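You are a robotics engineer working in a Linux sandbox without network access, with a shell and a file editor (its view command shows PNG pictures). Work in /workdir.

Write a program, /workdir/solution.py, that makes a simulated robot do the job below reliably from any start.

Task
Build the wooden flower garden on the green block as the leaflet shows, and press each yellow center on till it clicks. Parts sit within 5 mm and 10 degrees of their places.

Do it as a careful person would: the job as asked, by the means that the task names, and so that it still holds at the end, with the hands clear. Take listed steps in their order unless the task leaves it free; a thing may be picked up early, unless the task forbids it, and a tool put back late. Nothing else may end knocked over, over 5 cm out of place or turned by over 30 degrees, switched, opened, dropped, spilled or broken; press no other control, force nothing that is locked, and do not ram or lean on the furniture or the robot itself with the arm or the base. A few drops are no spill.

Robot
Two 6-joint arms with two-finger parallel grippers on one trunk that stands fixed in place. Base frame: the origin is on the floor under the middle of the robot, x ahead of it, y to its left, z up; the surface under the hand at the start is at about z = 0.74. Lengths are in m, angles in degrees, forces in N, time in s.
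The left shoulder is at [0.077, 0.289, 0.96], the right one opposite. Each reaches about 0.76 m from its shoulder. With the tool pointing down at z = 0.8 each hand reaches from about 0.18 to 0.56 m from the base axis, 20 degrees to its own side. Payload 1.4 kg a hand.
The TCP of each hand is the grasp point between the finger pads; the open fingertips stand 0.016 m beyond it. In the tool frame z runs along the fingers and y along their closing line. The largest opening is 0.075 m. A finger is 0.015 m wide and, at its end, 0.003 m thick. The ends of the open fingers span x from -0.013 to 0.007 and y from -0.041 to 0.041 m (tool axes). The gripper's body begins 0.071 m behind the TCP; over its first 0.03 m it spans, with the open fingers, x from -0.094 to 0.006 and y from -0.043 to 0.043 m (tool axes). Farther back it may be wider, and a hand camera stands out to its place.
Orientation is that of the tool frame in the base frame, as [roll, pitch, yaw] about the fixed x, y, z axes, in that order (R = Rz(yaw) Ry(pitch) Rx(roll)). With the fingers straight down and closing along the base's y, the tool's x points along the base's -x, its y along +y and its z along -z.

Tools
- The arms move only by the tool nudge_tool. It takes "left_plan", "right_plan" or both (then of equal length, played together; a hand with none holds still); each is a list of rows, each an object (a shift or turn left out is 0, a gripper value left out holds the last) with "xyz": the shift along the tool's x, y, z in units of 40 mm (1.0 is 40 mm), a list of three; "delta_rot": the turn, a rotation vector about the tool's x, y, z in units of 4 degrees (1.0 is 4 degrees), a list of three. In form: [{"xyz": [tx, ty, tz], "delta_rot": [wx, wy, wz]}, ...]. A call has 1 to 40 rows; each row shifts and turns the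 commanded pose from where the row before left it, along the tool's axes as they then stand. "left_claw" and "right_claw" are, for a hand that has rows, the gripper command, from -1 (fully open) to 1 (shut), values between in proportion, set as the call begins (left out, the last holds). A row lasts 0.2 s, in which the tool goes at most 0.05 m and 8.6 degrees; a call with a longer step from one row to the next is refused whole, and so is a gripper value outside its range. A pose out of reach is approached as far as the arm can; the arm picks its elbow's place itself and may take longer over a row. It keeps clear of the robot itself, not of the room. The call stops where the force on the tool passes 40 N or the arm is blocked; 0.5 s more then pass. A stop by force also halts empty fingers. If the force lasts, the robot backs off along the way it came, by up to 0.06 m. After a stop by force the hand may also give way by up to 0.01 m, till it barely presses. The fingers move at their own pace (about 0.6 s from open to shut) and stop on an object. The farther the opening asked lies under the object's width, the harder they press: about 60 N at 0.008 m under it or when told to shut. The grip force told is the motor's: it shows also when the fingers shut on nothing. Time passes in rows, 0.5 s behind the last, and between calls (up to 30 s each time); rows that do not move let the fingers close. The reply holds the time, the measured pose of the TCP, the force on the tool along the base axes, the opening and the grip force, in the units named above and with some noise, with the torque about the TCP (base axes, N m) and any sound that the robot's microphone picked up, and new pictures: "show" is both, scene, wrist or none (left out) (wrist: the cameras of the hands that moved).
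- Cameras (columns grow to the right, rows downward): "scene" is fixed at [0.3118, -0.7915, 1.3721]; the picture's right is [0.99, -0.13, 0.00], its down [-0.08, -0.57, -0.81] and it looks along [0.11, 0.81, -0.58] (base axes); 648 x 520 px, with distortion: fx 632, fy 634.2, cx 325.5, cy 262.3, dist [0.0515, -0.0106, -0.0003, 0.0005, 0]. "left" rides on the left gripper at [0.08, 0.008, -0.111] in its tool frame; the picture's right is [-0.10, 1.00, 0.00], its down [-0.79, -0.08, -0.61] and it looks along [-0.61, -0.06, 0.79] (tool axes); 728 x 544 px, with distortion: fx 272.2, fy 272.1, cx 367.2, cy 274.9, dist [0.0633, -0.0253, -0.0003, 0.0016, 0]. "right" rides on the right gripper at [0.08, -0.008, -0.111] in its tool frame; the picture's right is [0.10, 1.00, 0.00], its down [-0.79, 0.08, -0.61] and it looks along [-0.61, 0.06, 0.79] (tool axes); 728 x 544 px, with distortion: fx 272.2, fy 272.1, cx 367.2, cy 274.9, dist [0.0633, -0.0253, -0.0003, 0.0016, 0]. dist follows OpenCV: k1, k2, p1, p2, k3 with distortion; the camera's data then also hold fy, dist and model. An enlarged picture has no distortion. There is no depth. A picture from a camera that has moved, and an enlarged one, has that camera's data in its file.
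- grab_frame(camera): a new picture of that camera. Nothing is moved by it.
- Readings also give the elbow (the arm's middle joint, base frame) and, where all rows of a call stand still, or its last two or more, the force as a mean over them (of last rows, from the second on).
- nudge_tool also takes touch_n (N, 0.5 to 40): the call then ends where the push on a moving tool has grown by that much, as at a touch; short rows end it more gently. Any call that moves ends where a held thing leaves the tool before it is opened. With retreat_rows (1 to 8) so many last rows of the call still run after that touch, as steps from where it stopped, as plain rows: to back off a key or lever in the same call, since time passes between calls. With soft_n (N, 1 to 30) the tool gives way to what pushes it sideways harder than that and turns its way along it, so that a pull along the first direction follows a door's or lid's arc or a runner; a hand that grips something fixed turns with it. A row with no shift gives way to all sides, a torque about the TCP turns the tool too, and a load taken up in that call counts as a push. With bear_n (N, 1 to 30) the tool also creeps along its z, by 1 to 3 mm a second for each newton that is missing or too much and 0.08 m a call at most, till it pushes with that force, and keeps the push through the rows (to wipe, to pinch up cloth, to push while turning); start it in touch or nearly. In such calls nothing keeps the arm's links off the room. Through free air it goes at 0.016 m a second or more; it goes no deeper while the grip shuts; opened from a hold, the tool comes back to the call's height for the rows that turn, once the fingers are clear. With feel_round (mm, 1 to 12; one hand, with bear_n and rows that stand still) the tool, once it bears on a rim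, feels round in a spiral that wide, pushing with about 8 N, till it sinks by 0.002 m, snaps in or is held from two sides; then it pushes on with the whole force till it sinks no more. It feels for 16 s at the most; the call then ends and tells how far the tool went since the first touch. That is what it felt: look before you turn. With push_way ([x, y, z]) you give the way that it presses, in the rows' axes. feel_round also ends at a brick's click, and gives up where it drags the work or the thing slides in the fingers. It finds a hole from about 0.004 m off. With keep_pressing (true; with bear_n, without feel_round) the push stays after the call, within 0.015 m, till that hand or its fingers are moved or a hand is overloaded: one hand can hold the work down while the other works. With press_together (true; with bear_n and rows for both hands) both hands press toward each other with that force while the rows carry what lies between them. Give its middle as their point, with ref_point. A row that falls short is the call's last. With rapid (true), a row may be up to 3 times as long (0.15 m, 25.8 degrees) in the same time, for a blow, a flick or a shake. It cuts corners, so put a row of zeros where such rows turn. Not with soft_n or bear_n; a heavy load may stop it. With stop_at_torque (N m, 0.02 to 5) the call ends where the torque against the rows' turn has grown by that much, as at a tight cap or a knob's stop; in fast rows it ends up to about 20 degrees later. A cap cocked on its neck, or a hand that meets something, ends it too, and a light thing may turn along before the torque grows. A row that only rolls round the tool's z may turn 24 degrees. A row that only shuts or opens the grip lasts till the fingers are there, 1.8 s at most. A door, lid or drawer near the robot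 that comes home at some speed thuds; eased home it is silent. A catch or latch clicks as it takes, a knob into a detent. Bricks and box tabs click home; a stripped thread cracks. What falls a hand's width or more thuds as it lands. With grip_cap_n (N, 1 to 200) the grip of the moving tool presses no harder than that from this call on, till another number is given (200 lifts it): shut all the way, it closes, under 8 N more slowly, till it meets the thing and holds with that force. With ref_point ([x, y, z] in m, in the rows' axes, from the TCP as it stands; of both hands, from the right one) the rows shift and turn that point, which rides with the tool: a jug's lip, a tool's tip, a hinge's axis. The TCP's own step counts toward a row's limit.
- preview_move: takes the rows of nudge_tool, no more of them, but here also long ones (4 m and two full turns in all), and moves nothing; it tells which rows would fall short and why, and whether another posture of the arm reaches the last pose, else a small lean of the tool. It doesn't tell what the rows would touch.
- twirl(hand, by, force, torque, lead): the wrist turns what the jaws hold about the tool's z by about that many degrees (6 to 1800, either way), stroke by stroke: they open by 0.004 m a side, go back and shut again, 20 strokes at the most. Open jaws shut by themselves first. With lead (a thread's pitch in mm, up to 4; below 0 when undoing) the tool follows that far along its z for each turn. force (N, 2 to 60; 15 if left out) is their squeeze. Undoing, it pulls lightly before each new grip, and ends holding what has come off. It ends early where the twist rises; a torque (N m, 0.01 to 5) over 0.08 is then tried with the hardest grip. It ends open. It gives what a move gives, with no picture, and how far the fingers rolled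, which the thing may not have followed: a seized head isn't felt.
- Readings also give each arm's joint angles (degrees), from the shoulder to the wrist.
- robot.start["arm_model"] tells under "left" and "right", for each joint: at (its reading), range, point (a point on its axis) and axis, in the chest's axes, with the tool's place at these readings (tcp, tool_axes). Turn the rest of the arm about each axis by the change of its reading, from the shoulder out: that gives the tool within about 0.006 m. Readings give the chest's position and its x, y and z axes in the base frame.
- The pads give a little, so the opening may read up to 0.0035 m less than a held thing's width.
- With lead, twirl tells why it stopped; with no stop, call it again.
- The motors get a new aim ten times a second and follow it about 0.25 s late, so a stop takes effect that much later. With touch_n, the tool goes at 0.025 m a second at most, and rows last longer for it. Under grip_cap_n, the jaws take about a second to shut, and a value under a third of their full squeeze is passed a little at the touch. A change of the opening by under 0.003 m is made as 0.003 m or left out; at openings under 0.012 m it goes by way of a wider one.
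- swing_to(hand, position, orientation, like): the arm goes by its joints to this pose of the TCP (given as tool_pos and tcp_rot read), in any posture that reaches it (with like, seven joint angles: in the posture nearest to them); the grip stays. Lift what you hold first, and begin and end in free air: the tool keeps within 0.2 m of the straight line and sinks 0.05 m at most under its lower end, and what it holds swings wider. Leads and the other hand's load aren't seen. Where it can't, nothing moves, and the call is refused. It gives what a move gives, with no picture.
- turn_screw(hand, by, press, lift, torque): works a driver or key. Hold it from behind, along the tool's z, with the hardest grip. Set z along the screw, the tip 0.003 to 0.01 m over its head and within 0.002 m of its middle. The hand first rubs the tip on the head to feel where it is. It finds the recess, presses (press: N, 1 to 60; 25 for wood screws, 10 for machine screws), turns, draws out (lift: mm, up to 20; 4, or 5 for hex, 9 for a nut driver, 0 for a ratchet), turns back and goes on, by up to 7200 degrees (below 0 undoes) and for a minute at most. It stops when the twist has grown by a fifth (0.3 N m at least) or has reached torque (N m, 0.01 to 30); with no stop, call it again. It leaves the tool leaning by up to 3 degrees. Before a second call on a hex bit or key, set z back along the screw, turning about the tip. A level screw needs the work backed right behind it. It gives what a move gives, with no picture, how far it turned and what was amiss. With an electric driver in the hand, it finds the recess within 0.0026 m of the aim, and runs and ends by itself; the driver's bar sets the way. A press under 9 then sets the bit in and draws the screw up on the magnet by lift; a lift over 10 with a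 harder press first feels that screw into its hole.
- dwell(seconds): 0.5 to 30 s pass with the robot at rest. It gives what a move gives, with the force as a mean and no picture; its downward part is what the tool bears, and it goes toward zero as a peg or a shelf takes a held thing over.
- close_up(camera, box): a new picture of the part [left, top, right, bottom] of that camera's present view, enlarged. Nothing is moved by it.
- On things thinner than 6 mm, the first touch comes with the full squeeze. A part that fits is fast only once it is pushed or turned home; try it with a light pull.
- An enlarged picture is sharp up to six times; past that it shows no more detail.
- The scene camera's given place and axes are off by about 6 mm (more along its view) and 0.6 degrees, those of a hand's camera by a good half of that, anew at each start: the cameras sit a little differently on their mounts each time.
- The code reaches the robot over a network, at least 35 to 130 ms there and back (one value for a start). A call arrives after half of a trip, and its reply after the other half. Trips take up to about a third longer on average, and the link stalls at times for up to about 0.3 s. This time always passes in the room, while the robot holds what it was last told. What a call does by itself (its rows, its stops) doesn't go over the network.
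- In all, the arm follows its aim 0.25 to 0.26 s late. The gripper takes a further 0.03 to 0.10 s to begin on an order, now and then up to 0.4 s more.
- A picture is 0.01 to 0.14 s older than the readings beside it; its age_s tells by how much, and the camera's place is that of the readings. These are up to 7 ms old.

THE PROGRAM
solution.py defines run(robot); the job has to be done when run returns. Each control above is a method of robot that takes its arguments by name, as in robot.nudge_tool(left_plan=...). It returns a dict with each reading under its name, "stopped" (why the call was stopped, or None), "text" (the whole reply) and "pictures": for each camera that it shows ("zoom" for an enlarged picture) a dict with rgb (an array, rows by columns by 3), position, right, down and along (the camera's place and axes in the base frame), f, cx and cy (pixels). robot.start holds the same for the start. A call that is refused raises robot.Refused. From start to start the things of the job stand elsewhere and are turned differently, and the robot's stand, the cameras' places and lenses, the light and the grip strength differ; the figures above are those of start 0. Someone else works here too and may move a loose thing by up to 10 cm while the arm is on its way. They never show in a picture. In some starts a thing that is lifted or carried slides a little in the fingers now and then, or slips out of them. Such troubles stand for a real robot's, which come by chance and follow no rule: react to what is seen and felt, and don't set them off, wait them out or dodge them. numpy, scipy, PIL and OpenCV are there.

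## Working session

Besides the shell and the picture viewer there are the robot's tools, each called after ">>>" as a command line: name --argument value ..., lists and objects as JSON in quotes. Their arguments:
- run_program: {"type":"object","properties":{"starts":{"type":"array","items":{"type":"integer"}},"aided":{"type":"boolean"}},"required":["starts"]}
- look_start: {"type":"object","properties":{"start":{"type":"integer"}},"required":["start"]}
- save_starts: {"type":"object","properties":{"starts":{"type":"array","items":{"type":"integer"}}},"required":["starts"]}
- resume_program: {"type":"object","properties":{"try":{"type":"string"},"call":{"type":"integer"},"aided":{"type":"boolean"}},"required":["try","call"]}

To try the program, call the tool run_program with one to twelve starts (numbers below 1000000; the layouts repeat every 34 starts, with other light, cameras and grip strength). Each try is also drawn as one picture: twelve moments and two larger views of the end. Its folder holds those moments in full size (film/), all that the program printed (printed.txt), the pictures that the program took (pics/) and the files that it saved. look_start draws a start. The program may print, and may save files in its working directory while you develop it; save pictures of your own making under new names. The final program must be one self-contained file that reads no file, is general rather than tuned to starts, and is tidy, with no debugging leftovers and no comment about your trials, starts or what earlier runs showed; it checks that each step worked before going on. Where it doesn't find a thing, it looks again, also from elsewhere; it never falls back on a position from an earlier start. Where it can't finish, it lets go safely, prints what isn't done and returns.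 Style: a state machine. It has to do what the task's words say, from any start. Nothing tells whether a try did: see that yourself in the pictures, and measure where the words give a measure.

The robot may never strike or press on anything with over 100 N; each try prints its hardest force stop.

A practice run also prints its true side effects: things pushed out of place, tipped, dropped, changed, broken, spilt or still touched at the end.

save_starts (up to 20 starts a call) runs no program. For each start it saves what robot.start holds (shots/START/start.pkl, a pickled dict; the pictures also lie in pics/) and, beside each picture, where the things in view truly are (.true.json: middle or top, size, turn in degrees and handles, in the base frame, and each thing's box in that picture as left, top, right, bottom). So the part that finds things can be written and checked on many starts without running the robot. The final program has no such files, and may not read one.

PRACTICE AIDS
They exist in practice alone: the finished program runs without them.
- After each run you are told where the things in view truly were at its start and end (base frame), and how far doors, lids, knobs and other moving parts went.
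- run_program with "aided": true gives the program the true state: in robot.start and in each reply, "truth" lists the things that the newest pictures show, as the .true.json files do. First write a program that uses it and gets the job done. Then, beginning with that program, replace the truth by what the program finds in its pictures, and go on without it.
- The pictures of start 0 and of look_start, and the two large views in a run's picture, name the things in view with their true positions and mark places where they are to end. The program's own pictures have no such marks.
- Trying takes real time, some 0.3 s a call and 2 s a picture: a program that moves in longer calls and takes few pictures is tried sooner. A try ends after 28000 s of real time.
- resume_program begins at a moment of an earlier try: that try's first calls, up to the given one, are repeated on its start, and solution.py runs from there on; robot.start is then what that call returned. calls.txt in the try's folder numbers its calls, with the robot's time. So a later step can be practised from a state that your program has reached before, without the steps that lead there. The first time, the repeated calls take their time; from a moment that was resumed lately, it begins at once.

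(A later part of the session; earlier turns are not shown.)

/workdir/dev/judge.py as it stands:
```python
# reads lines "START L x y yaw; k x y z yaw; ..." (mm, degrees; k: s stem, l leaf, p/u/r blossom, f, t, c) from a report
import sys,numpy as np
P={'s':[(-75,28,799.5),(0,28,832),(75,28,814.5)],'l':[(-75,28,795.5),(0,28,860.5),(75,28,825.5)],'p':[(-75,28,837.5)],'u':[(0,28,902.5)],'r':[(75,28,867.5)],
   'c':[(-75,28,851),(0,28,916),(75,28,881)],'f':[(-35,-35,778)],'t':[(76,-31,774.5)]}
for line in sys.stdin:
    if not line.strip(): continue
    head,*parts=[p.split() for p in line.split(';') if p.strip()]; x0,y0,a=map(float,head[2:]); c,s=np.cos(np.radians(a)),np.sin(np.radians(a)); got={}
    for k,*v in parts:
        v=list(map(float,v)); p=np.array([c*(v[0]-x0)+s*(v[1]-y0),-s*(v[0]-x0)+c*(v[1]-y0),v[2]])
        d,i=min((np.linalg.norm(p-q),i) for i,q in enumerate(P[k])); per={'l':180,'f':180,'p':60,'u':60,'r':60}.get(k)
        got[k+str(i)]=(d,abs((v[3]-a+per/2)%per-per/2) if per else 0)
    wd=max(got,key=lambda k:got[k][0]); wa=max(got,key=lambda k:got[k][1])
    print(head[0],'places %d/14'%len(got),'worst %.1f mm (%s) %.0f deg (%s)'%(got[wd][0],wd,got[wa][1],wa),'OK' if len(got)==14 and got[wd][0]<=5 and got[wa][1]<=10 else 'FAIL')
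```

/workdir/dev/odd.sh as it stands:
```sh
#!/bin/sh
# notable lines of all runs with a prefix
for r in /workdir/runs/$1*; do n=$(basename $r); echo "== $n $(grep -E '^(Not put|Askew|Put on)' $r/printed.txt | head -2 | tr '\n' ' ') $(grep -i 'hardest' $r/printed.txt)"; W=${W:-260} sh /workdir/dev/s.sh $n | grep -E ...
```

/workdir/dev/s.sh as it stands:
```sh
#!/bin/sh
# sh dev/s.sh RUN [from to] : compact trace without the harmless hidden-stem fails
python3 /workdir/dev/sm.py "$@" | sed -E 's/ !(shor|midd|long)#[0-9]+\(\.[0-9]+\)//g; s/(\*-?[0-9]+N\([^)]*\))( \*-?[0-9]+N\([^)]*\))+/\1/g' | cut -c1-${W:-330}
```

>>> run_program --starts '[106,107,108,109,110,111,112,113]' --aided true

```text
start 106: the program ran to its end; ended at 768 s after 449 calls; force stops 0; side effects: none; picture: runs/038_start106/film.png
truly, at the start (base frame, m): lawn block middle [0.32, -0.136, 0.753], turned -90.0 degrees; short stem middle [0.375, -0.384, 0.797], turned 178.0 degrees; leaf pair middle [0.267, 0.08, 0.744], turned -69.0 degrees; pink blossom middle [0.334, 0.176, 0.744], turned 169.0 degrees; long stem middle [0.425, -0.386, 0.83], turned 178.0 degrees; leaf pair middle [0.249, 0.181, 0.744], turned 177.0 degrees; purple blossom middle [0.367, 0.079, 0.744], turned 148.0 degrees; middling stem middle [0.325, -0.382, 0.812], turned 178.0 degrees; leaf pair middle [0.492, -0.132, 0.744], turned 174.0 degrees; red blossom middle [0.468, -0.062, 0.744], turned -48.0 degrees; picket fence middle [0.351, -0.339, 0.776], turned 178.0 degrees; wooden toadstool middle [0.442, -0.231, 0.766], turned -104.0 degrees; flower center middle [0.189, -0.004, 0.748], turned -30.0 degrees; flower center middle [0.228, -0.117, 0.748], turned 141.0 degrees; flower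 center middle [0.525, 0.073, 0.748], turned 74.0 degrees; stem block middle [0.351, -0.361, 0.752], turned 178.0 degrees
truly, at the end (base frame, m): lawn block middle [0.32, -0.136, 0.753], turned -90.0 degrees; short stem middle [0.349, -0.061, 0.799], turned -123.0 degrees; leaf pair middle [0.347, -0.211, 0.825], turned -90.0 degrees; pink blossom middle [0.349, -0.061, 0.837], turned 149.0 degrees; long stem middle [0.348, -0.137, 0.832], turned -135.0 degrees; leaf pair middle [0.348, -0.136, 0.86], turned 89.0 degrees; purple blossom middle [0.348, -0.136, 0.902], turned 149.0 degrees; middling stem middle [0.348, -0.211, 0.814], turned -151.0 degrees; leaf pair middle [0.349, -0.061, 0.795], turned 89.0 degrees; red blossom middle [0.347, -0.212, 0.867], turned -90.0 degrees; picket fence middle [0.285, -0.1, 0.778], turned -90.0 degrees; wooden toadstool middle [0.289, -0.212, 0.774], turned -117.0 degrees; flower center middle [0.348, -0.136, 0.916], turned 73.0 degrees; flower center middle [0.348, -0.211, 0.881], turned 62.0 degrees; flower center middle [0.349, -0.061, 0.851], turned 148.0 degrees; new pad middle [0.27, 0.39, 0.744], turned 180.0 degrees

start 107: the program ran to its end; ended at 1296 s after 648 calls; force stops 0; side effects: none; picture: runs/038_start107/film.png
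truly, at the start (base frame, m): lawn block middle [0.421, -0.092, 0.753], turned -85.0 degrees; short stem middle [0.475, -0.297, 0.797], turned 180.0 degrees; leaf pair middle [0.532, 0.308, 0.744], turned -27.0 degrees; pink blossom middle [0.645, 0.132, 0.744], turned -24.0 degrees; long stem middle [0.525, -0.297, 0.83], turned 180.0 degrees; leaf pair middle [0.559, 0.127, 0.744], turned -102.0 degrees; purple blossom middle [0.31, 0.213, 0.744], turned 138.0 degrees; middling stem middle [0.425, -0.297, 0.812], turned 180.0 degrees; leaf pair middle [0.609, -0.066, 0.744], turned -156.0 degrees; red blossom middle [0.638, -0.219, 0.744], turned -57.0 degrees; picket fence middle [0.45, -0.253, 0.776], turned 180.0 degrees; wooden toadstool middle [0.558, -0.352, 0.766], turned -116.0 degrees; flower center middle [0.466, 0.123, 0.748], turned -57.0 degrees; flower center middle [0.403, 0.256, 0.748], turned 135.0 degrees; flower center middle [0.529, -0.03, 0.748], turned -151.0 degrees; stem block middle [0.45, -0.275, 0.752], turned 180.0 degrees
truly, at the end (base frame, m): lawn block middle [0.421, -0.092, 0.753], turned -85.0 degrees; short stem middle [0.442, -0.015, 0.799], turned -173.0 degrees; leaf pair middle [0.455, -0.164, 0.825], turned -87.0 degrees; pink blossom middle [0.442, -0.015, 0.837], turned -85.0 degrees; long stem middle [0.449, -0.09, 0.832], turned -172.0 degrees; leaf pair middle [0.441, -0.015, 0.795], turned -84.0 degrees; purple blossom middle [0.449, -0.09, 0.902], turned 95.0 degrees; middling stem middle [0.455, -0.165, 0.814], turned -163.0 degrees; leaf pair middle [0.448, -0.09, 0.86], turned -85.0 degrees; red blossom middle [0.455, -0.165, 0.867], turned -25.0 degrees; picket fence middle [0.383, -0.061, 0.778], turned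 -85.0 degrees; wooden toadstool middle [0.397, -0.171, 0.774], turned 39.0 degrees; flower center middle [0.442, -0.015, 0.851], turned -38.0 degrees; flower center middle [0.455, -0.165, 0.881], turned 95.0 degrees; flower center middle [0.449, -0.09, 0.916], turned 79.0 degrees; worn pad middle [0.35, 0.395, 0.744], turned 180.0 degrees

start 108: the program ran to its end; ended at 1050 s after 622 calls; force stops 0; side effects: none; picture: runs/038_start108/film.png
truly, at the start (base frame, m): lawn block middle [0.324, -0.187, 0.753], turned 105.0 degrees; short stem middle [0.403, -0.426, 0.797], turned -176.0 degrees; leaf pair middle [0.327, 0.067, 0.744], turned 145.0 degrees; pink blossom middle [0.448, 0.195, 0.744], turned 94.0 degrees; long stem middle [0.453, -0.423, 0.83], turned -176.0 degrees; leaf pair middle [0.533, 0.049, 0.744], turned 32.0 degrees; purple blossom middle [0.406, -0.013, 0.744], turned -164.0 degrees; middling stem middle [0.353, -0.429, 0.812], turned -176.0 degrees; leaf pair middle [0.542, -0.152, 0.744], turned -20.0 degrees; red blossom middle [0.457, -0.12, 0.744], turned -7.0 degrees; picket fence middle [0.375, -0.384, 0.776], turned -176.0 degrees; wooden toadstool middle [0.452, -0.268, 0.766], turned 38.0 degrees; flower center middle [0.369, 0.199, 0.748], turned 67.0 degrees; flower center middle [0.458, 0.065, 0.748], turned 17.0 degrees; flower center middle [0.496, -0.06, 0.748], turned 168.0 degrees; stem block middle [0.376, -0.406, 0.752], turned -176.0 degrees
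truly, at the end (base frame, m): lawn block middle [0.323, -0.187, 0.753], turned 105.0 degrees; short stem middle [0.316, -0.266, 0.799], turned -133.0 degrees; leaf pair middle [0.317, -0.267, 0.795], turned 105.0 degrees; pink blossom middle [0.316, -0.266, 0.837], turned -15.0 degrees; long stem middle [0.297, -0.194, 0.832], turned -132.0 degrees; leaf pair middle [0.297, -0.195, 0.86], turned -74.0 degrees; purple blossom middle [0.297, -0.194, 0.902], turned -135.0 degrees; middling stem middle [0.277, -0.122, 0.814], turned -134.0 degrees; leaf pair middle [0.277, -0.122, 0.825], turned -75.0 degrees; red blossom middle [0.277, -0.122, 0.867], turned -15.0 degrees; picket fence middle [0.366, -0.212, 0.778], turned 105.0 degrees; wooden toadstool middle [0.334, -0.106, 0.774], turned 82.0 degrees; flower center middle [0.277, -0.122, 0.881], turned 31.0 degrees; flower center middle [0.297, -0.195, 0.916], turned -91.0 degrees; flower center middle [0.316, -0.266, 0.851], turned 105.0 degrees; new pad middle [0.32, 0.39, 0.744], turned 180.0 degrees

start 109: the program ran to its end; ended at 797 s after 459 calls; force stops 0; side effects: none; picture: runs/038_start109/film.png
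truly, at the start (base frame, m): lawn block middle [0.41, -0.141, 0.753], turned -106.0 degrees; short stem middle [0.441, -0.395, 0.797], turned 173.0 degrees; leaf pair middle [0.339, 0.041, 0.744], turned -144.0 degrees; pink blossom middle [0.495, 0.181, 0.744], turned -132.0 degrees; long stem middle [0.49, -0.401, 0.83], turned 173.0 degrees; leaf pair middle [0.454, 0.089, 0.744], turned -132.0 degrees; purple blossom middle [0.615, 0.013, 0.744], turned 154.0 degrees; middling stem middle [0.391, -0.389, 0.812], turned 173.0 degrees; leaf pair middle [0.542, -0.224, 0.744], turned 11.0 degrees; red blossom middle [0.635, 0.127, 0.744], turned -69.0 degrees; picket fence middle [0.421, -0.349, 0.776], turned 173.0 degrees; wooden toadstool middle [0.546, -0.459, 0.766], turned -9.0 degrees; flower center middle [0.55, -0.094, 0.748], turned 159.0 degrees; flower center middle [0.613, -0.176, 0.748], turned -24.0 degrees; flower center middle [0.333, 0.106, 0.748], turned 128.0 degrees; new pad middle [0.37, 0.39, 0.744], turned 180.0 degrees
truly, at the end (base frame, m): lawn block middle [0.41, -0.141, 0.753], turned -106.0 degrees; short stem middle [0.458, -0.077, 0.799], turned -152.0 degrees; leaf pair middle [0.458, -0.077, 0.795], turned 74.0 degrees; pink blossom middle [0.458, -0.077, 0.837], turned -166.0 degrees; long stem middle [0.437, -0.149, 0.832], turned -146.0 degrees; leaf pair middle [0.437, -0.149, 0.86], turned -106.0 degrees; purple blossom middle [0.437, -0.149, 0.902], turned -166.0 degrees; middling stem middle [0.417, -0.221, 0.814], turned -177.0 degrees; leaf pair middle [0.417, -0.221, 0.825], turned 73.0 degrees; red blossom middle [0.417, -0.22, 0.867], turned -46.0 degrees; picket fence middle [0.386, -0.097, 0.778], turned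 -106.0 degrees; wooden toadstool middle [0.359, -0.206, 0.774], turned 45.0 degrees; flower center middle [0.417, -0.221, 0.881], turned 133.0 degrees; flower center middle [0.437, -0.149, 0.916], turned 44.0 degrees; flower center middle [0.458, -0.077, 0.851], turned 119.0 degrees; new pad middle [0.37, 0.39, 0.744], turned 180.0 degrees

start 110: the program ran to its end; ended at 1041 s after 637 calls; force stops 0; side effects: none; picture: runs/038_start110/film.png
truly, at the start (base frame, m): lawn block middle [0.395, -0.106, 0.753], turned -97.0 degrees; short stem middle [0.444, -0.439, 0.797], turned 179.0 degrees; leaf pair middle [0.442, 0.178, 0.744], turned 135.0 degrees; pink blossom middle [0.481, 0.076, 0.744], turned -99.0 degrees; long stem middle [0.494, -0.439, 0.83], turned 179.0 degrees; leaf pair middle [0.635, 0.047, 0.744], turned 38.0 degrees; purple blossom middle [0.543, -0.012, 0.744], turned -157.0 degrees; middling stem middle [0.394, -0.438, 0.812], turned 179.0 degrees; leaf pair middle [0.63, -0.016, 0.744], turned -165.0 degrees; red blossom middle [0.532, -0.105, 0.744], turned 137.0 degrees; picket fence middle [0.42, -0.395, 0.776], turned 179.0 degrees; wooden toadstool middle [0.568, -0.257, 0.766], turned -159.0 degrees; flower center middle [0.316, 0.068, 0.748], turned -123.0 degrees; flower center middle [0.355, 0.233, 0.748], turned 34.0 degrees; flower center middle [0.559, 0.182, 0.748], turned -174.0 degrees; worn pad middle [0.35, 0.295, 0.744], turned 180.0 degrees
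truly, at the end (base frame, m): lawn block middle [0.395, -0.106, 0.753], turned -97.0 degrees; short stem middle [0.432, -0.036, 0.799], turned -154.0 degrees; leaf pair middle [0.432, -0.036, 0.795], turned 83.0 degrees; pink blossom middle [0.432, -0.036, 0.837], turned -157.0 degrees; long stem middle [0.423, -0.11, 0.832], turned -142.0 degrees; leaf pair middle [0.414, -0.184, 0.825], turned -97.0 degrees; purple blossom middle [0.423, -0.109, 0.902], turned -157.0 degrees; middling stem middle [0.414, -0.184, 0.814], turned -156.0 degrees; leaf pair middle [0.423, -0.109, 0.86], turned -98.0 degrees; red blossom middle [0.413, -0.184, 0.867], turned -97.0 degrees; picket fence middle [0.365, -0.067, 0.778], turned -98.0 degrees; wooden toadstool middle [0.355, -0.178, 0.774], turned -99.0 degrees; flower center middle [0.432, -0.036, 0.851], turned -113.0 degrees; flower center middle [0.414, -0.184, 0.881], turned 38.0 degrees; flower center middle [0.423, -0.11, 0.916], turned 172.0 degrees; new pad middle [0.37, 0.39, 0.744], turned 180.0 degrees

start 111: the program ran to its end; ended at 820 s after 480 calls; force stops 0; side effects: none; picture: runs/038_start111/film.png
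truly, at the start (base frame, m): lawn block middle [0.33, -0.175, 0.753], turned -87.0 degrees; short stem middle [0.396, -0.422, 0.797], turned 180.0 degrees; leaf pair middle [0.414, 0.072, 0.744], turned -175.0 degrees; pink blossom middle [0.525, 0.181, 0.744], turned -134.0 degrees; long stem middle [0.446, -0.422, 0.83], turned 180.0 degrees; leaf pair middle [0.205, 0.123, 0.744], turned -154.0 degrees; purple blossom middle [0.581, 0.018, 0.744], turned -82.0 degrees; middling stem middle [0.346, -0.421, 0.812], turned 180.0 degrees; leaf pair middle [0.514, -0.173, 0.744], turned 77.0 degrees; red blossom middle [0.4, -0.002, 0.744], turned 24.0 degrees; picket fence middle [0.372, -0.378, 0.776], turned 180.0 degrees; wooden toadstool middle [0.445, -0.296, 0.766], turned 60.0 degrees; flower center middle [0.229, -0.109, 0.748], turned 23.0 degrees; flower center middle [0.274, 0.036, 0.748], turned -43.0 degrees; flower center middle [0.515, -0.069, 0.748], turned 86.0 degrees; stem block middle [0.371, -0.4, 0.752], turned 180.0 degrees
truly, at the end (base frame, m): lawn block middle [0.33, -0.175, 0.753], turned -87.0 degrees; short stem middle [0.353, -0.098, 0.799], turned -146.0 degrees; leaf pair middle [0.362, -0.247, 0.825], turned 94.0 degrees; pink blossom middle [0.353, -0.099, 0.837], turned 153.0 degrees; long stem middle [0.357, -0.173, 0.832], turned 176.0 degrees; leaf pair middle [0.357, -0.173, 0.86], turned 93.0 degrees; purple blossom middle [0.357, -0.173, 0.902], turned -87.0 degrees; middling stem middle [0.362, -0.248, 0.814], turned -163.0 degrees; leaf pair middle [0.354, -0.099, 0.795], turned 93.0 degrees; red blossom middle [0.362, -0.248, 0.867], turned -147.0 degrees; picket fence middle [0.292, -0.142, 0.778], turned -87.0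 degrees; wooden toadstool middle [0.303, -0.252, 0.774], turned 87.0 degrees; flower center middle [0.357, -0.173, 0.916], turned -44.0 degrees; flower center middle [0.353, -0.099, 0.851], turned -58.0 degrees; flower center middle [0.362, -0.248, 0.881], turned 18.0 degrees; new pad middle [0.27, 0.39, 0.744], turned 180.0 degrees

start 112: the program ran to its end; ended at 826 s after 489 calls; force stops 0; side effects: none; picture: runs/038_start112/film.png
truly, at the start (base frame, m): lawn block middle [0.388, -0.031, 0.753], turned -104.0 degrees; short stem middle [0.497, -0.303, 0.797], turned -154.0 degrees; leaf pair middle [0.342, 0.181, 0.744], turned 83.0 degrees; pink blossom middle [0.521, 0.292, 0.744], turned 30.0 degrees; long stem middle [0.542, -0.282, 0.83], turned -154.0 degrees; leaf pair middle [0.297, 0.331, 0.744], turned -92.0 degrees; purple blossom middle [0.603, 0.169, 0.744], turned -52.0 degrees; middling stem middle [0.452, -0.325, 0.812], turned -154.0 degrees; leaf pair middle [0.507, -0.048, 0.744], turned 117.0 degrees; red blossom middle [0.635, 0.038, 0.744], turned 101.0 degrees; picket fence middle [0.456, -0.274, 0.776], turned -154.0 degrees; wooden toadstool middle [0.509, 0.041, 0.766], turned -75.0 degrees; flower center middle [0.52, -0.182, 0.748], turned 162.0 degrees; flower center middle [0.523, 0.171, 0.748], turned -8.0 degrees; flower center middle [0.42, 0.245, 0.748], turned -71.0 degrees; worn pad middle [0.35, 0.395, 0.744], turned -180.0 degrees
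truly, at the end (base frame, m): lawn block middle [0.388, -0.031, 0.753], turned -104.0 degrees; short stem middle [0.432, 0.036, 0.799], turned -104.0 degrees; leaf pair middle [0.432, 0.036, 0.795], turned 75.0 degrees; pink blossom middle [0.433, 0.036, 0.837], turned -46.0 degrees; long stem middle [0.415, -0.037, 0.832], turned -120.0 degrees; leaf pair middle [0.415, -0.037, 0.86], turned -104.0 degrees; purple blossom middle [0.414, -0.037, 0.902], turned -44.0 degrees; middling stem middle [0.397, -0.11, 0.814], turned -149.0 degrees; leaf pair middle [0.398, -0.11, 0.825], turned 78.0 degrees; red blossom middle [0.398, -0.11, 0.867], turned 76.0 degrees; picket fence middle [0.362, 0.011, 0.778], turned -104.0 degrees; wooden toadstool middle [0.339, -0.097, 0.774], turned -84.0 degrees; flower center middle [0.397, -0.11, 0.881], turned 101.0 degrees; flower center middle [0.415, -0.037, 0.916], turned 61.0 degrees; flower center middle [0.432, 0.036, 0.851], turned -89.0 degrees; worn pad middle [0.35, 0.395, 0.744], turned -180.0 degrees

start 113: the program ran to its end; ended at 782 s after 454 calls; force stops 0; side effects: none; picture: runs/038_start113/film.png
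truly, at the start (base frame, m): lawn block middle [0.303, -0.12, 0.753], turned -87.0 degrees; short stem middle [0.382, -0.38, 0.797], turned -163.0 degrees; leaf pair middle [0.3, 0.046, 0.744], turned 54.0 degrees; pink blossom middle [0.578, 0.083, 0.744], turned 106.0 degrees; long stem middle [0.43, -0.365, 0.83], turned -163.0 degrees; leaf pair middle [0.514, -0.123, 0.744], turned 21.0 degrees; purple blossom middle [0.479, 0.097, 0.744], turned 175.0 degrees; middling stem middle [0.334, -0.394, 0.812], turned -163.0 degrees; leaf pair middle [0.323, -0.496, 0.744], turned -44.0 degrees; red blossom middle [0.427, -0.204, 0.744], turned -86.0 degrees; picket fence middle [0.346, -0.345, 0.776], turned -163.0 degrees; wooden toadstool middle [0.528, -0.282, 0.766], turned 73.0 degrees; flower center middle [0.455, -0.09, 0.748], turned 156.0 degrees; flower center middle [0.211, 0.119, 0.748], turned -166.0 degrees; flower center middle [0.198, -0.215, 0.748], turned 26.0 degrees; worn pad middle [0.25, 0.295, 0.744], turned 180.0 degrees
truly, at the end (base frame, m): lawn block middle [0.303, -0.12, 0.753], turned -87.0 degrees; short stem middle [0.326, -0.044, 0.799], turned -100.0 degrees; leaf pair middle [0.331, -0.118, 0.86], turned 93.0 degrees; pink blossom middle [0.326, -0.044, 0.837], turned 34.0 degrees; long stem middle [0.331, -0.119, 0.832], turned -133.0 degrees; leaf pair middle [0.335, -0.193, 0.825], turned -87.0 degrees; purple blossom middle [0.33, -0.119, 0.902], turned 153.0 degrees; middling stem middle [0.335, -0.193, 0.814], turned -146.0 degrees; leaf pair middle [0.326, -0.044, 0.795], turned -87.0 degrees; red blossom middle [0.335, -0.193, 0.867], turned -87.0 degrees; picket fence middle [0.266, -0.087, 0.778], turned -87.0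 degrees; wooden toadstool middle [0.276, -0.197, 0.774], turned 13.0 degrees; flower center middle [0.326, -0.044, 0.851], turned 121.0 degrees; flower center middle [0.335, -0.193, 0.881], turned 141.0 degrees; flower center middle [0.33, -0.119, 0.916], turned -159.0 degrees; new pad middle [0.27, 0.39, 0.744], turned 180.0 degrees
```

```bash
cd /workdir && ls runs | grep 038 && cat > dev/rep.py <<'EOF'
# judge from pasted report lines "truly, at the end ..." on stdin
import sys,re,subprocess
K={'stem':'s','leaf pair':'l','pink blossom':'p','purple blossom':'u','red blossom':'r','picket fence':'f','wooden toadstool':'t','flower center':'c'}
EOF
rm dev/rep.py; python3 dev/judge.py <<'EOF'
106 L 320 -136 -90; s 349 -61 799; l 347 -211 825 -90; p 349 -61 837 149; s 348 -137 832; l 348 -136 860 89; u 348 -136 902 149; s 348 -211 814; l 349 -61 795 89; r 347 -212 867 -90; f 285 -100 778 -90; t 289 -212 774; c 348 -136 916; c 348 -211 881; c 349 -61 851
107 L 421 -92 -85; s 442 -15 799; l 455 -164 825 -87; p 442 -15 837 -85; s 449 -90 832; l 441 -15 795 -84; u 449 -90 902 95; s 455 -165 814; l 448 -90 860 -85; r 455 -165 867 -25; f 383 -61 778 -85; t 397 -171 774; c 442 -15 851; c 455 -165 881; c 449 -90 916
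108 L 323 -187 105; s 316 -266 799; l 317 -267 795 105; p 316 -266 837 -15; s 297 -194 832; l 297 -195 860 -74; u 297 -194 902 -135; s 277 -122 814; l 277 -122 825 -75; r 277 -122 867 -15; f 366 -212 778 105; t 334 -106 774; c 277 -122 881; c 297 -195 916; c 316 -266 851
109 L 410 -141 -106; s 458 -77 799; l 458 -77 795 74; p 458 -77 837 -166; s 437 -149 832; l 437 -149 860 -106; u 437 -149 902 -166; s 417 -221 814; l 417 -221 825 73; r 417 -220 867 -46; f 386 -97 778 -106; t 359 -206 774; c 417 -221 881; c 437 -149 916; c 458 -77 851
110 L 395 -106 -97; s 432 -36 799; l 432 -36 795 83; p 432 -36 837 -157; s 423 -110 832; l 414 -184 825 -97; u 423 -109 902 -157; s 414 -184 814; l 423 -109 860 -98; r 413 -184 867 -97; f 365 -67 778 -98; t 355 -178 774; c 432 -36 851; c 414 -184 881; c 423 -110 916
111 L 330 -175 -87; s 353 -98 799; l 362 -247 825 94; p 353 -99 837 153; s 357 -173 832; l 357 -173 860 93; u 357 -173 902 -87; s 362 -248 814; l 354 -99 795 93; r 362 -248 867 -147; f 292 -142 778 -87; t 303 -252 774; c 357 -173 916; c 353 -99 851; c 362 -248 881
112 L 388 -31 -104; s 432 36 799; l 432 36 795 75; p 433 36 837 -46; s 415 -37 832; l 415 -37 860 -104; u 414 -37 902 -44; s 397 -110 814; l 398 -110 825 78; r 398 -110 867 76; f 362 11 778 -104; t 339 -97 774; c 397 -110 881; c 415 -37 916; c 432 36 851
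113 L 303 -120 -87; s 326 -44 799; l 331 -118 860 93; p 326 -44 837 34; s 331 -119 832; l 335 -193 825 -87; u 330 -119 902 153; s 335 -193 814; l 326 -44 795 -87; r 335 -193 867 -87; f 266 -87 778 -87; t 276 -197 774; c 326 -44 851; c 335 -193 881; c 330 -119 916
EOF
W=220 sh dev/odd.sh 038
```

```text
038_start106
038_start107
038_start108
038_start109
038_start110
038_start111
038_start112
038_start113
106 places 14/14 worst 1.5 mm (r0) 1 deg (p0) OK
107 places 14/14 worst 1.5 mm (l0) 2 deg (l2) OK
108 places 14/14 worst 1.7 mm (l0) 1 deg (l1) OK
109 places 14/14 worst 1.2 mm (r0) 1 deg (l2) OK
110 places 14/14 worst 1.1 mm (s0) 1 deg (l1) OK
111 places 14/14 worst 1.5 mm (l2) 1 deg (l2) OK
112 places 14/14 worst 1.7 mm (s0) 2 deg (p0) OK
113 places 14/14 worst 1.2 mm (s0) 1 deg (p0) OK
== 038_start106  
@390 center R -8 x1 c4.2: !cent#396(.00) <RECOVER @397 the fingers missed the center>
@400 center R -8 x1 c6.2:
== 038_start107  
@44 toadstool R 15 x-3 c2.9: <@47: thud> !toad#56(.02) <RECOVER @56 the toadstool is no longer there>
@596 center R 35 x-6 c7.7: <RECOVER @596 there is no free way>
@598 center R -17 x3 c9.0: <RECOVER @609 there is no free way> S@611 (0.4,-0.7 t0)>2 *14N(0,3) !leaf#635(.18) {? ? -0/0 1/2} I@641 {1/0 0/-
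== 038_start108  
@201 leaf L 35 x11 c4.5: S@210 (2.2,-0.4 t0)>42X S@267 (-0.4,0.7 t0)>42X S@314 (-1.1,-1.0 t0)>0 {0/-0 0/-1}
@379 pink blossom R 8 c0.6: <RECOVER @392 the pink blossom has slipped out of the fingers>
== 038_start109  
== 038_start110  
@39 toadstool R 15 x-3 c1.3: S@50 (-0.5,-0.7 t0)>18X S@67 (-1.4,2.7 t0)>18X S@98 (-0.2,1.5 t0)>0 {0/0}
@267 leaf R 41 x10 c5.9:
== 038_start111  
@204 leaf R 15 c1.1:
@234 leaf R 22 c1.2: <STRAIGHTEN @240> {0/0 0/-0}
@403 center R 8 x-1 c2.6: S@413 (0.1,0.6 t0)>10X S@427 (0.9,0.8 t0)>10X S@443 (0.2,0.7 t0)>3 *18N(-0,0) {0/-0 -0/0 -0/-0 1/2} I@469 {0/0 0/0 ? 1/1} I@473 {0/-0 0/0 
== 038_start112  
@196 leaf R 29 x12 c3.7: !leaf#206(.67) S@209 S@211 S@213 S@215 (0.4,0.6 t0)>-0 {0/-4 -0/-0} <SEARCH @236>
== 038_start113  
```

```bash
cd /workdir && W=400 sh dev/s.sh 038_start107 | tail -22; cat src/i_crew.py
```

```text
@75 toadstool L 108 x-10 c10.3 RELAY: !toad#77(.43)
@77 toadstool L -41 x9 c7.3 RELAY: !toad#79(.53)
@79 toadstool L 108 x-10 c10.3 RELAY: !toad#81(.42)
@81 toadstool L -41 x9 c7.3 RELAY: !toad#83(.49)
@83 toadstool L 108 x-10 c10.3 RELAY: !toad#85(.42)
@85 toadstool L -48 x9 c7.9 RELAY: !toad#87(.05) <SET_DOWN @95>
@101 toadstool R 15 x-3 c1.1: S@113 (-0.3,-0.7 t0)>0 {0/0}
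@128 long stem R 22 x-4 c0.9: S@139 (1.3,-0.2 t0)>1 {0/1}
@154 middling stem R 15 x-3 c0.4: S@164 (0.6,1.4 t0)>0 {0/0}
@188 short stem R 15 x-3 c0.5: S@200 (1.1,0.6 t0)>-0 {1/-0}
@224 leaf L 22 c1.8: S@233 (-0.8,0.5 t0)>-1 {1/-0 0/-1}
@261 leaf L 22 x13 c5.8 RELAY: <SET_DOWN @269>
@275 leaf R 15 c1.5: S@284 (1.3,0.1 t0)>-0 {0/0 0/-1}
@307 leaf R 41 x10 c6.4: S@320 (-1.0,1.2 t0)>48X S@337 (-0.3,1.1 t0)>1 {0/-2 -0/-0}
@364 pink blossom L 35 c2.7: S@373 (-1.2,1.0 t0)>1 {1/0 0/-1 0/-0}
@393 red blossom R 35 c2.9: S@403 (-0.5,0.7 t0)>18X S@419 (-0.4,1.5 t0)>0 {1/0 -0/-0 0/0}
@437 purple blossom R 29 c2.0: S@445 (1.4,-2.0 t0)>18X S@467 (0.3,-0.6 t0)>0 {1/0 -1/-0 -0/0}
@483 center L 15 x-3 c1.6: S@495 (-0.7,0.4 t0)>9X S@517 (1.0,0.6 t0)>2 *12N(-1,-1) {1/-0 0/-1 -0/-0 0/0}
@542 center L 8 x-1 c5.7 RELAY: <SET_DOWN @550>
@556 center R 22 x-4 c1.6: S@569 (1.1,0.0 t0)>3 *16N(-1,3) {0/-1 -2/-1 -1/-0 0/1}
@596 center R 35 x-6 c7.7: <RECOVER @596 there is no free way>
@598 center R -17 x3 c9.0: <RECOVER @609 there is no free way> S@611 (0.4,-0.7 t0)>2 *14N(0,3) !leaf#635(.18) {? ? -0/0 1/2} I@635 {0/0 -1/-0 -0/0 0/1} I@637 {0/0 -1/-0 -0/0 1/1} I@639 {0/-0 -2/0 -1/0 1/1} I@641 {1/0 0/-0 -0/0 1/1} I@643 {1/0} I@645 {0/1} <FINISH @647 t1290>

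# --------------------------------------------------------------------------
# What a hand can do
# --------------------------------------------------------------------------

IN_FINGERS = spread([2, 0.3, 2], [0.8, 2.5, 0.8])


class Setback(Exception):
    """Something did not go as planned."""


class Worker(Hand):
    """A hand that moves, looks and grips among the things."""

    def __init__(self, robot, belief, name, things):
        super().__init__(robot, belief, name)
        self.things, self.load, self.parked = things, None, False

    @property
    def holding(self):
        return self.squeeze > 10 and self.opening > 2 * MM

    def reach(self, T):
        q = self.posture(T)
        if q is None or leeway(q) < -2 * DEG:
            raise Setback('out of reach')
        return q

    def move(self, path, stride, free=True, **options):
        self.parked, self.burden = False, np.zeros(6)
        done = self.follow(path, stride, free, **options)
        if self.load and not self.holding:
            raise Setback(f'the {self.load.name} has slipped out of the fingers')
        if not done:
            raise Setback('the hand ran into something')

    def travel(self, goal, opening=None, **options):
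        """Go to a posture over everything, and set the opening on the way."""
        if self.adrift:
            self.adrift = False
            self.resync()
        space, gape = room_for(self.load, self.things), opening or self.opening
        path = space.route(self, goal, gape, 16 * MM) or space.route(self, goal, gape, 9 * MM)
        if not path:
            raise Setback('there is no free way')
        self.move(path, 0.04, **options, **(self.claw(opening) if opening else {}))

    def park(self):
        if not self.parked:
            self.travel(inverse(pose([0.26, -0.38 * self.side, 1.04], tool_turn(0, 15 * DEG)), self.side))
            self.parked = True

    def glide(self, T, stride=0.02, free=False, **options):
        """Go straight to a true pose nearby."""
        here = self.world()
        step = pose_twist(inv(here) @ T)
        shares = np.linspace(0, 1, int(max(norm(step[:3]) / 0.025, norm(step[3:]) / (6 * DEG))) + 2)[1:]
        self.move([self.reach(between(here, T, share)) for share in shares], stride, free, **options)

    def lift(self, height, **options):
        self.glide(shifted(self.world(), height * UP), **options)

    def withdraw(self):
        """Rise in one plain row, which also works after a stop and close to the trunk."""
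        for ahead in (0, 0.02):
            if self.send([shifted(self.aim, [ahead, 0, 0.035])], 1):
                break
        self.burden = np.zeros(6)

    def settle(self, T, above):
        """Come down on T from a pose above it, every joint with a run-up, which makes it stop true."""
        near = self.reach(T)
        run_up = self.reach(above) - near
        self.move([near + np.copysign(np.maximum(np.abs(run_up), 0.6 * DEG), run_up)], 0.02)
        self.move([near], 0.005)

    def bear(self, T, force, **options):
        """Stay at T and push the held part with a force, by leading each joint as its softness needs."""
        torques = push_torques(self.q, self.side, self.load.local[:3, 3], force)
        friction = self.lag.mean(0) + np.tanh(torques / 0.5) * (self.lag[1] - self.lag[0]) / 2
        self.burden = -torques
        target = forward(self.reach(T) + friction + torques / STIFFNESS, self.side)
        step = pose_twist(inv(self.aim) @ target)
        rows = int(max(norm(step[:3]) / 0.005, norm(step[3:]) / (2 * DEG))) + 1
        return self.send([between(self.aim, target, (k + 1) / rows) for k in range(rows)], 1, **options)

    def claw(self, opening):
        return {self.name + '_claw': 1 - 2 * opening / FULL_OPENING}

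    def fingers(self, opening, **options):
        self.send([], 4, **self.claw(opening), **options)

    def view(self):
        """The picture that came with the last move, else a new one."""
        pictures = self.reply['pictures']
        if self.name not in pictures:
            pictures.update(self.robot.grab_frame(camera=self.name)['pictures'])
        return View(self, pictures[self.name], self.things)

    def close_up(self, wide, points):
        """An enlarged view of some points of the base frame."""
        picture = wide.picture
        pixels = picture.project(apply(inv(self.camera.world()), points))
        size = np.array([picture.width, picture.height])
        half = size * np.clip(((np.ptp(pixels, axis=0) + 24) / size).max(), 1 / 6, 0.6) / 2
        middle = np.clip((pixels.min(0) + pixels.max(0)) / 2, half, size - half)
        box = np.r_[middle - half, middle + half].round().astype(int).tolist()
        view = View(self, self.robot.close_up(camera=self.name, box=box)['pictures']['zoom'], self.things)
        self.told = view.picture.told @ inv(picture.told) @ self.told
        self.arrive(inverse(self.told, self.side))
        return view

    def see_load(self, view, share=1.0):
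        """Fit the held part.  It is taken to have slid only if that explains the picture clearly better."""
        self.loosen(0.1)
        still, cov = view.fit(self.load, 3), self.belief.cov.copy()
        self.loosen(share)
        slid = view.fit(self.load, 18, least=0.85 if self.load.name == 'fence' else None)
        if still and not (slid and slid.count > 1.1 * still.count + 2):
            self.belief.cov = cov
            return view.accept(self.load, still)
        return view.accept(self.load, slid)

    def loosen(self, share=1.0):
        """Allow for the held part having slid between the pads."""
        lever = carry(inv(pose(PAD * UP)) @ self.load.local)
        swivel = carry(pose(-apply(inv(self.load.local), PAD * UP)))[:, 5] * self.load.kind.swivel * DEG
        self.load.doubt((lever @ IN_FINGERS @ lever.T + np.outer(swivel, swivel)) * share ** 2)
```

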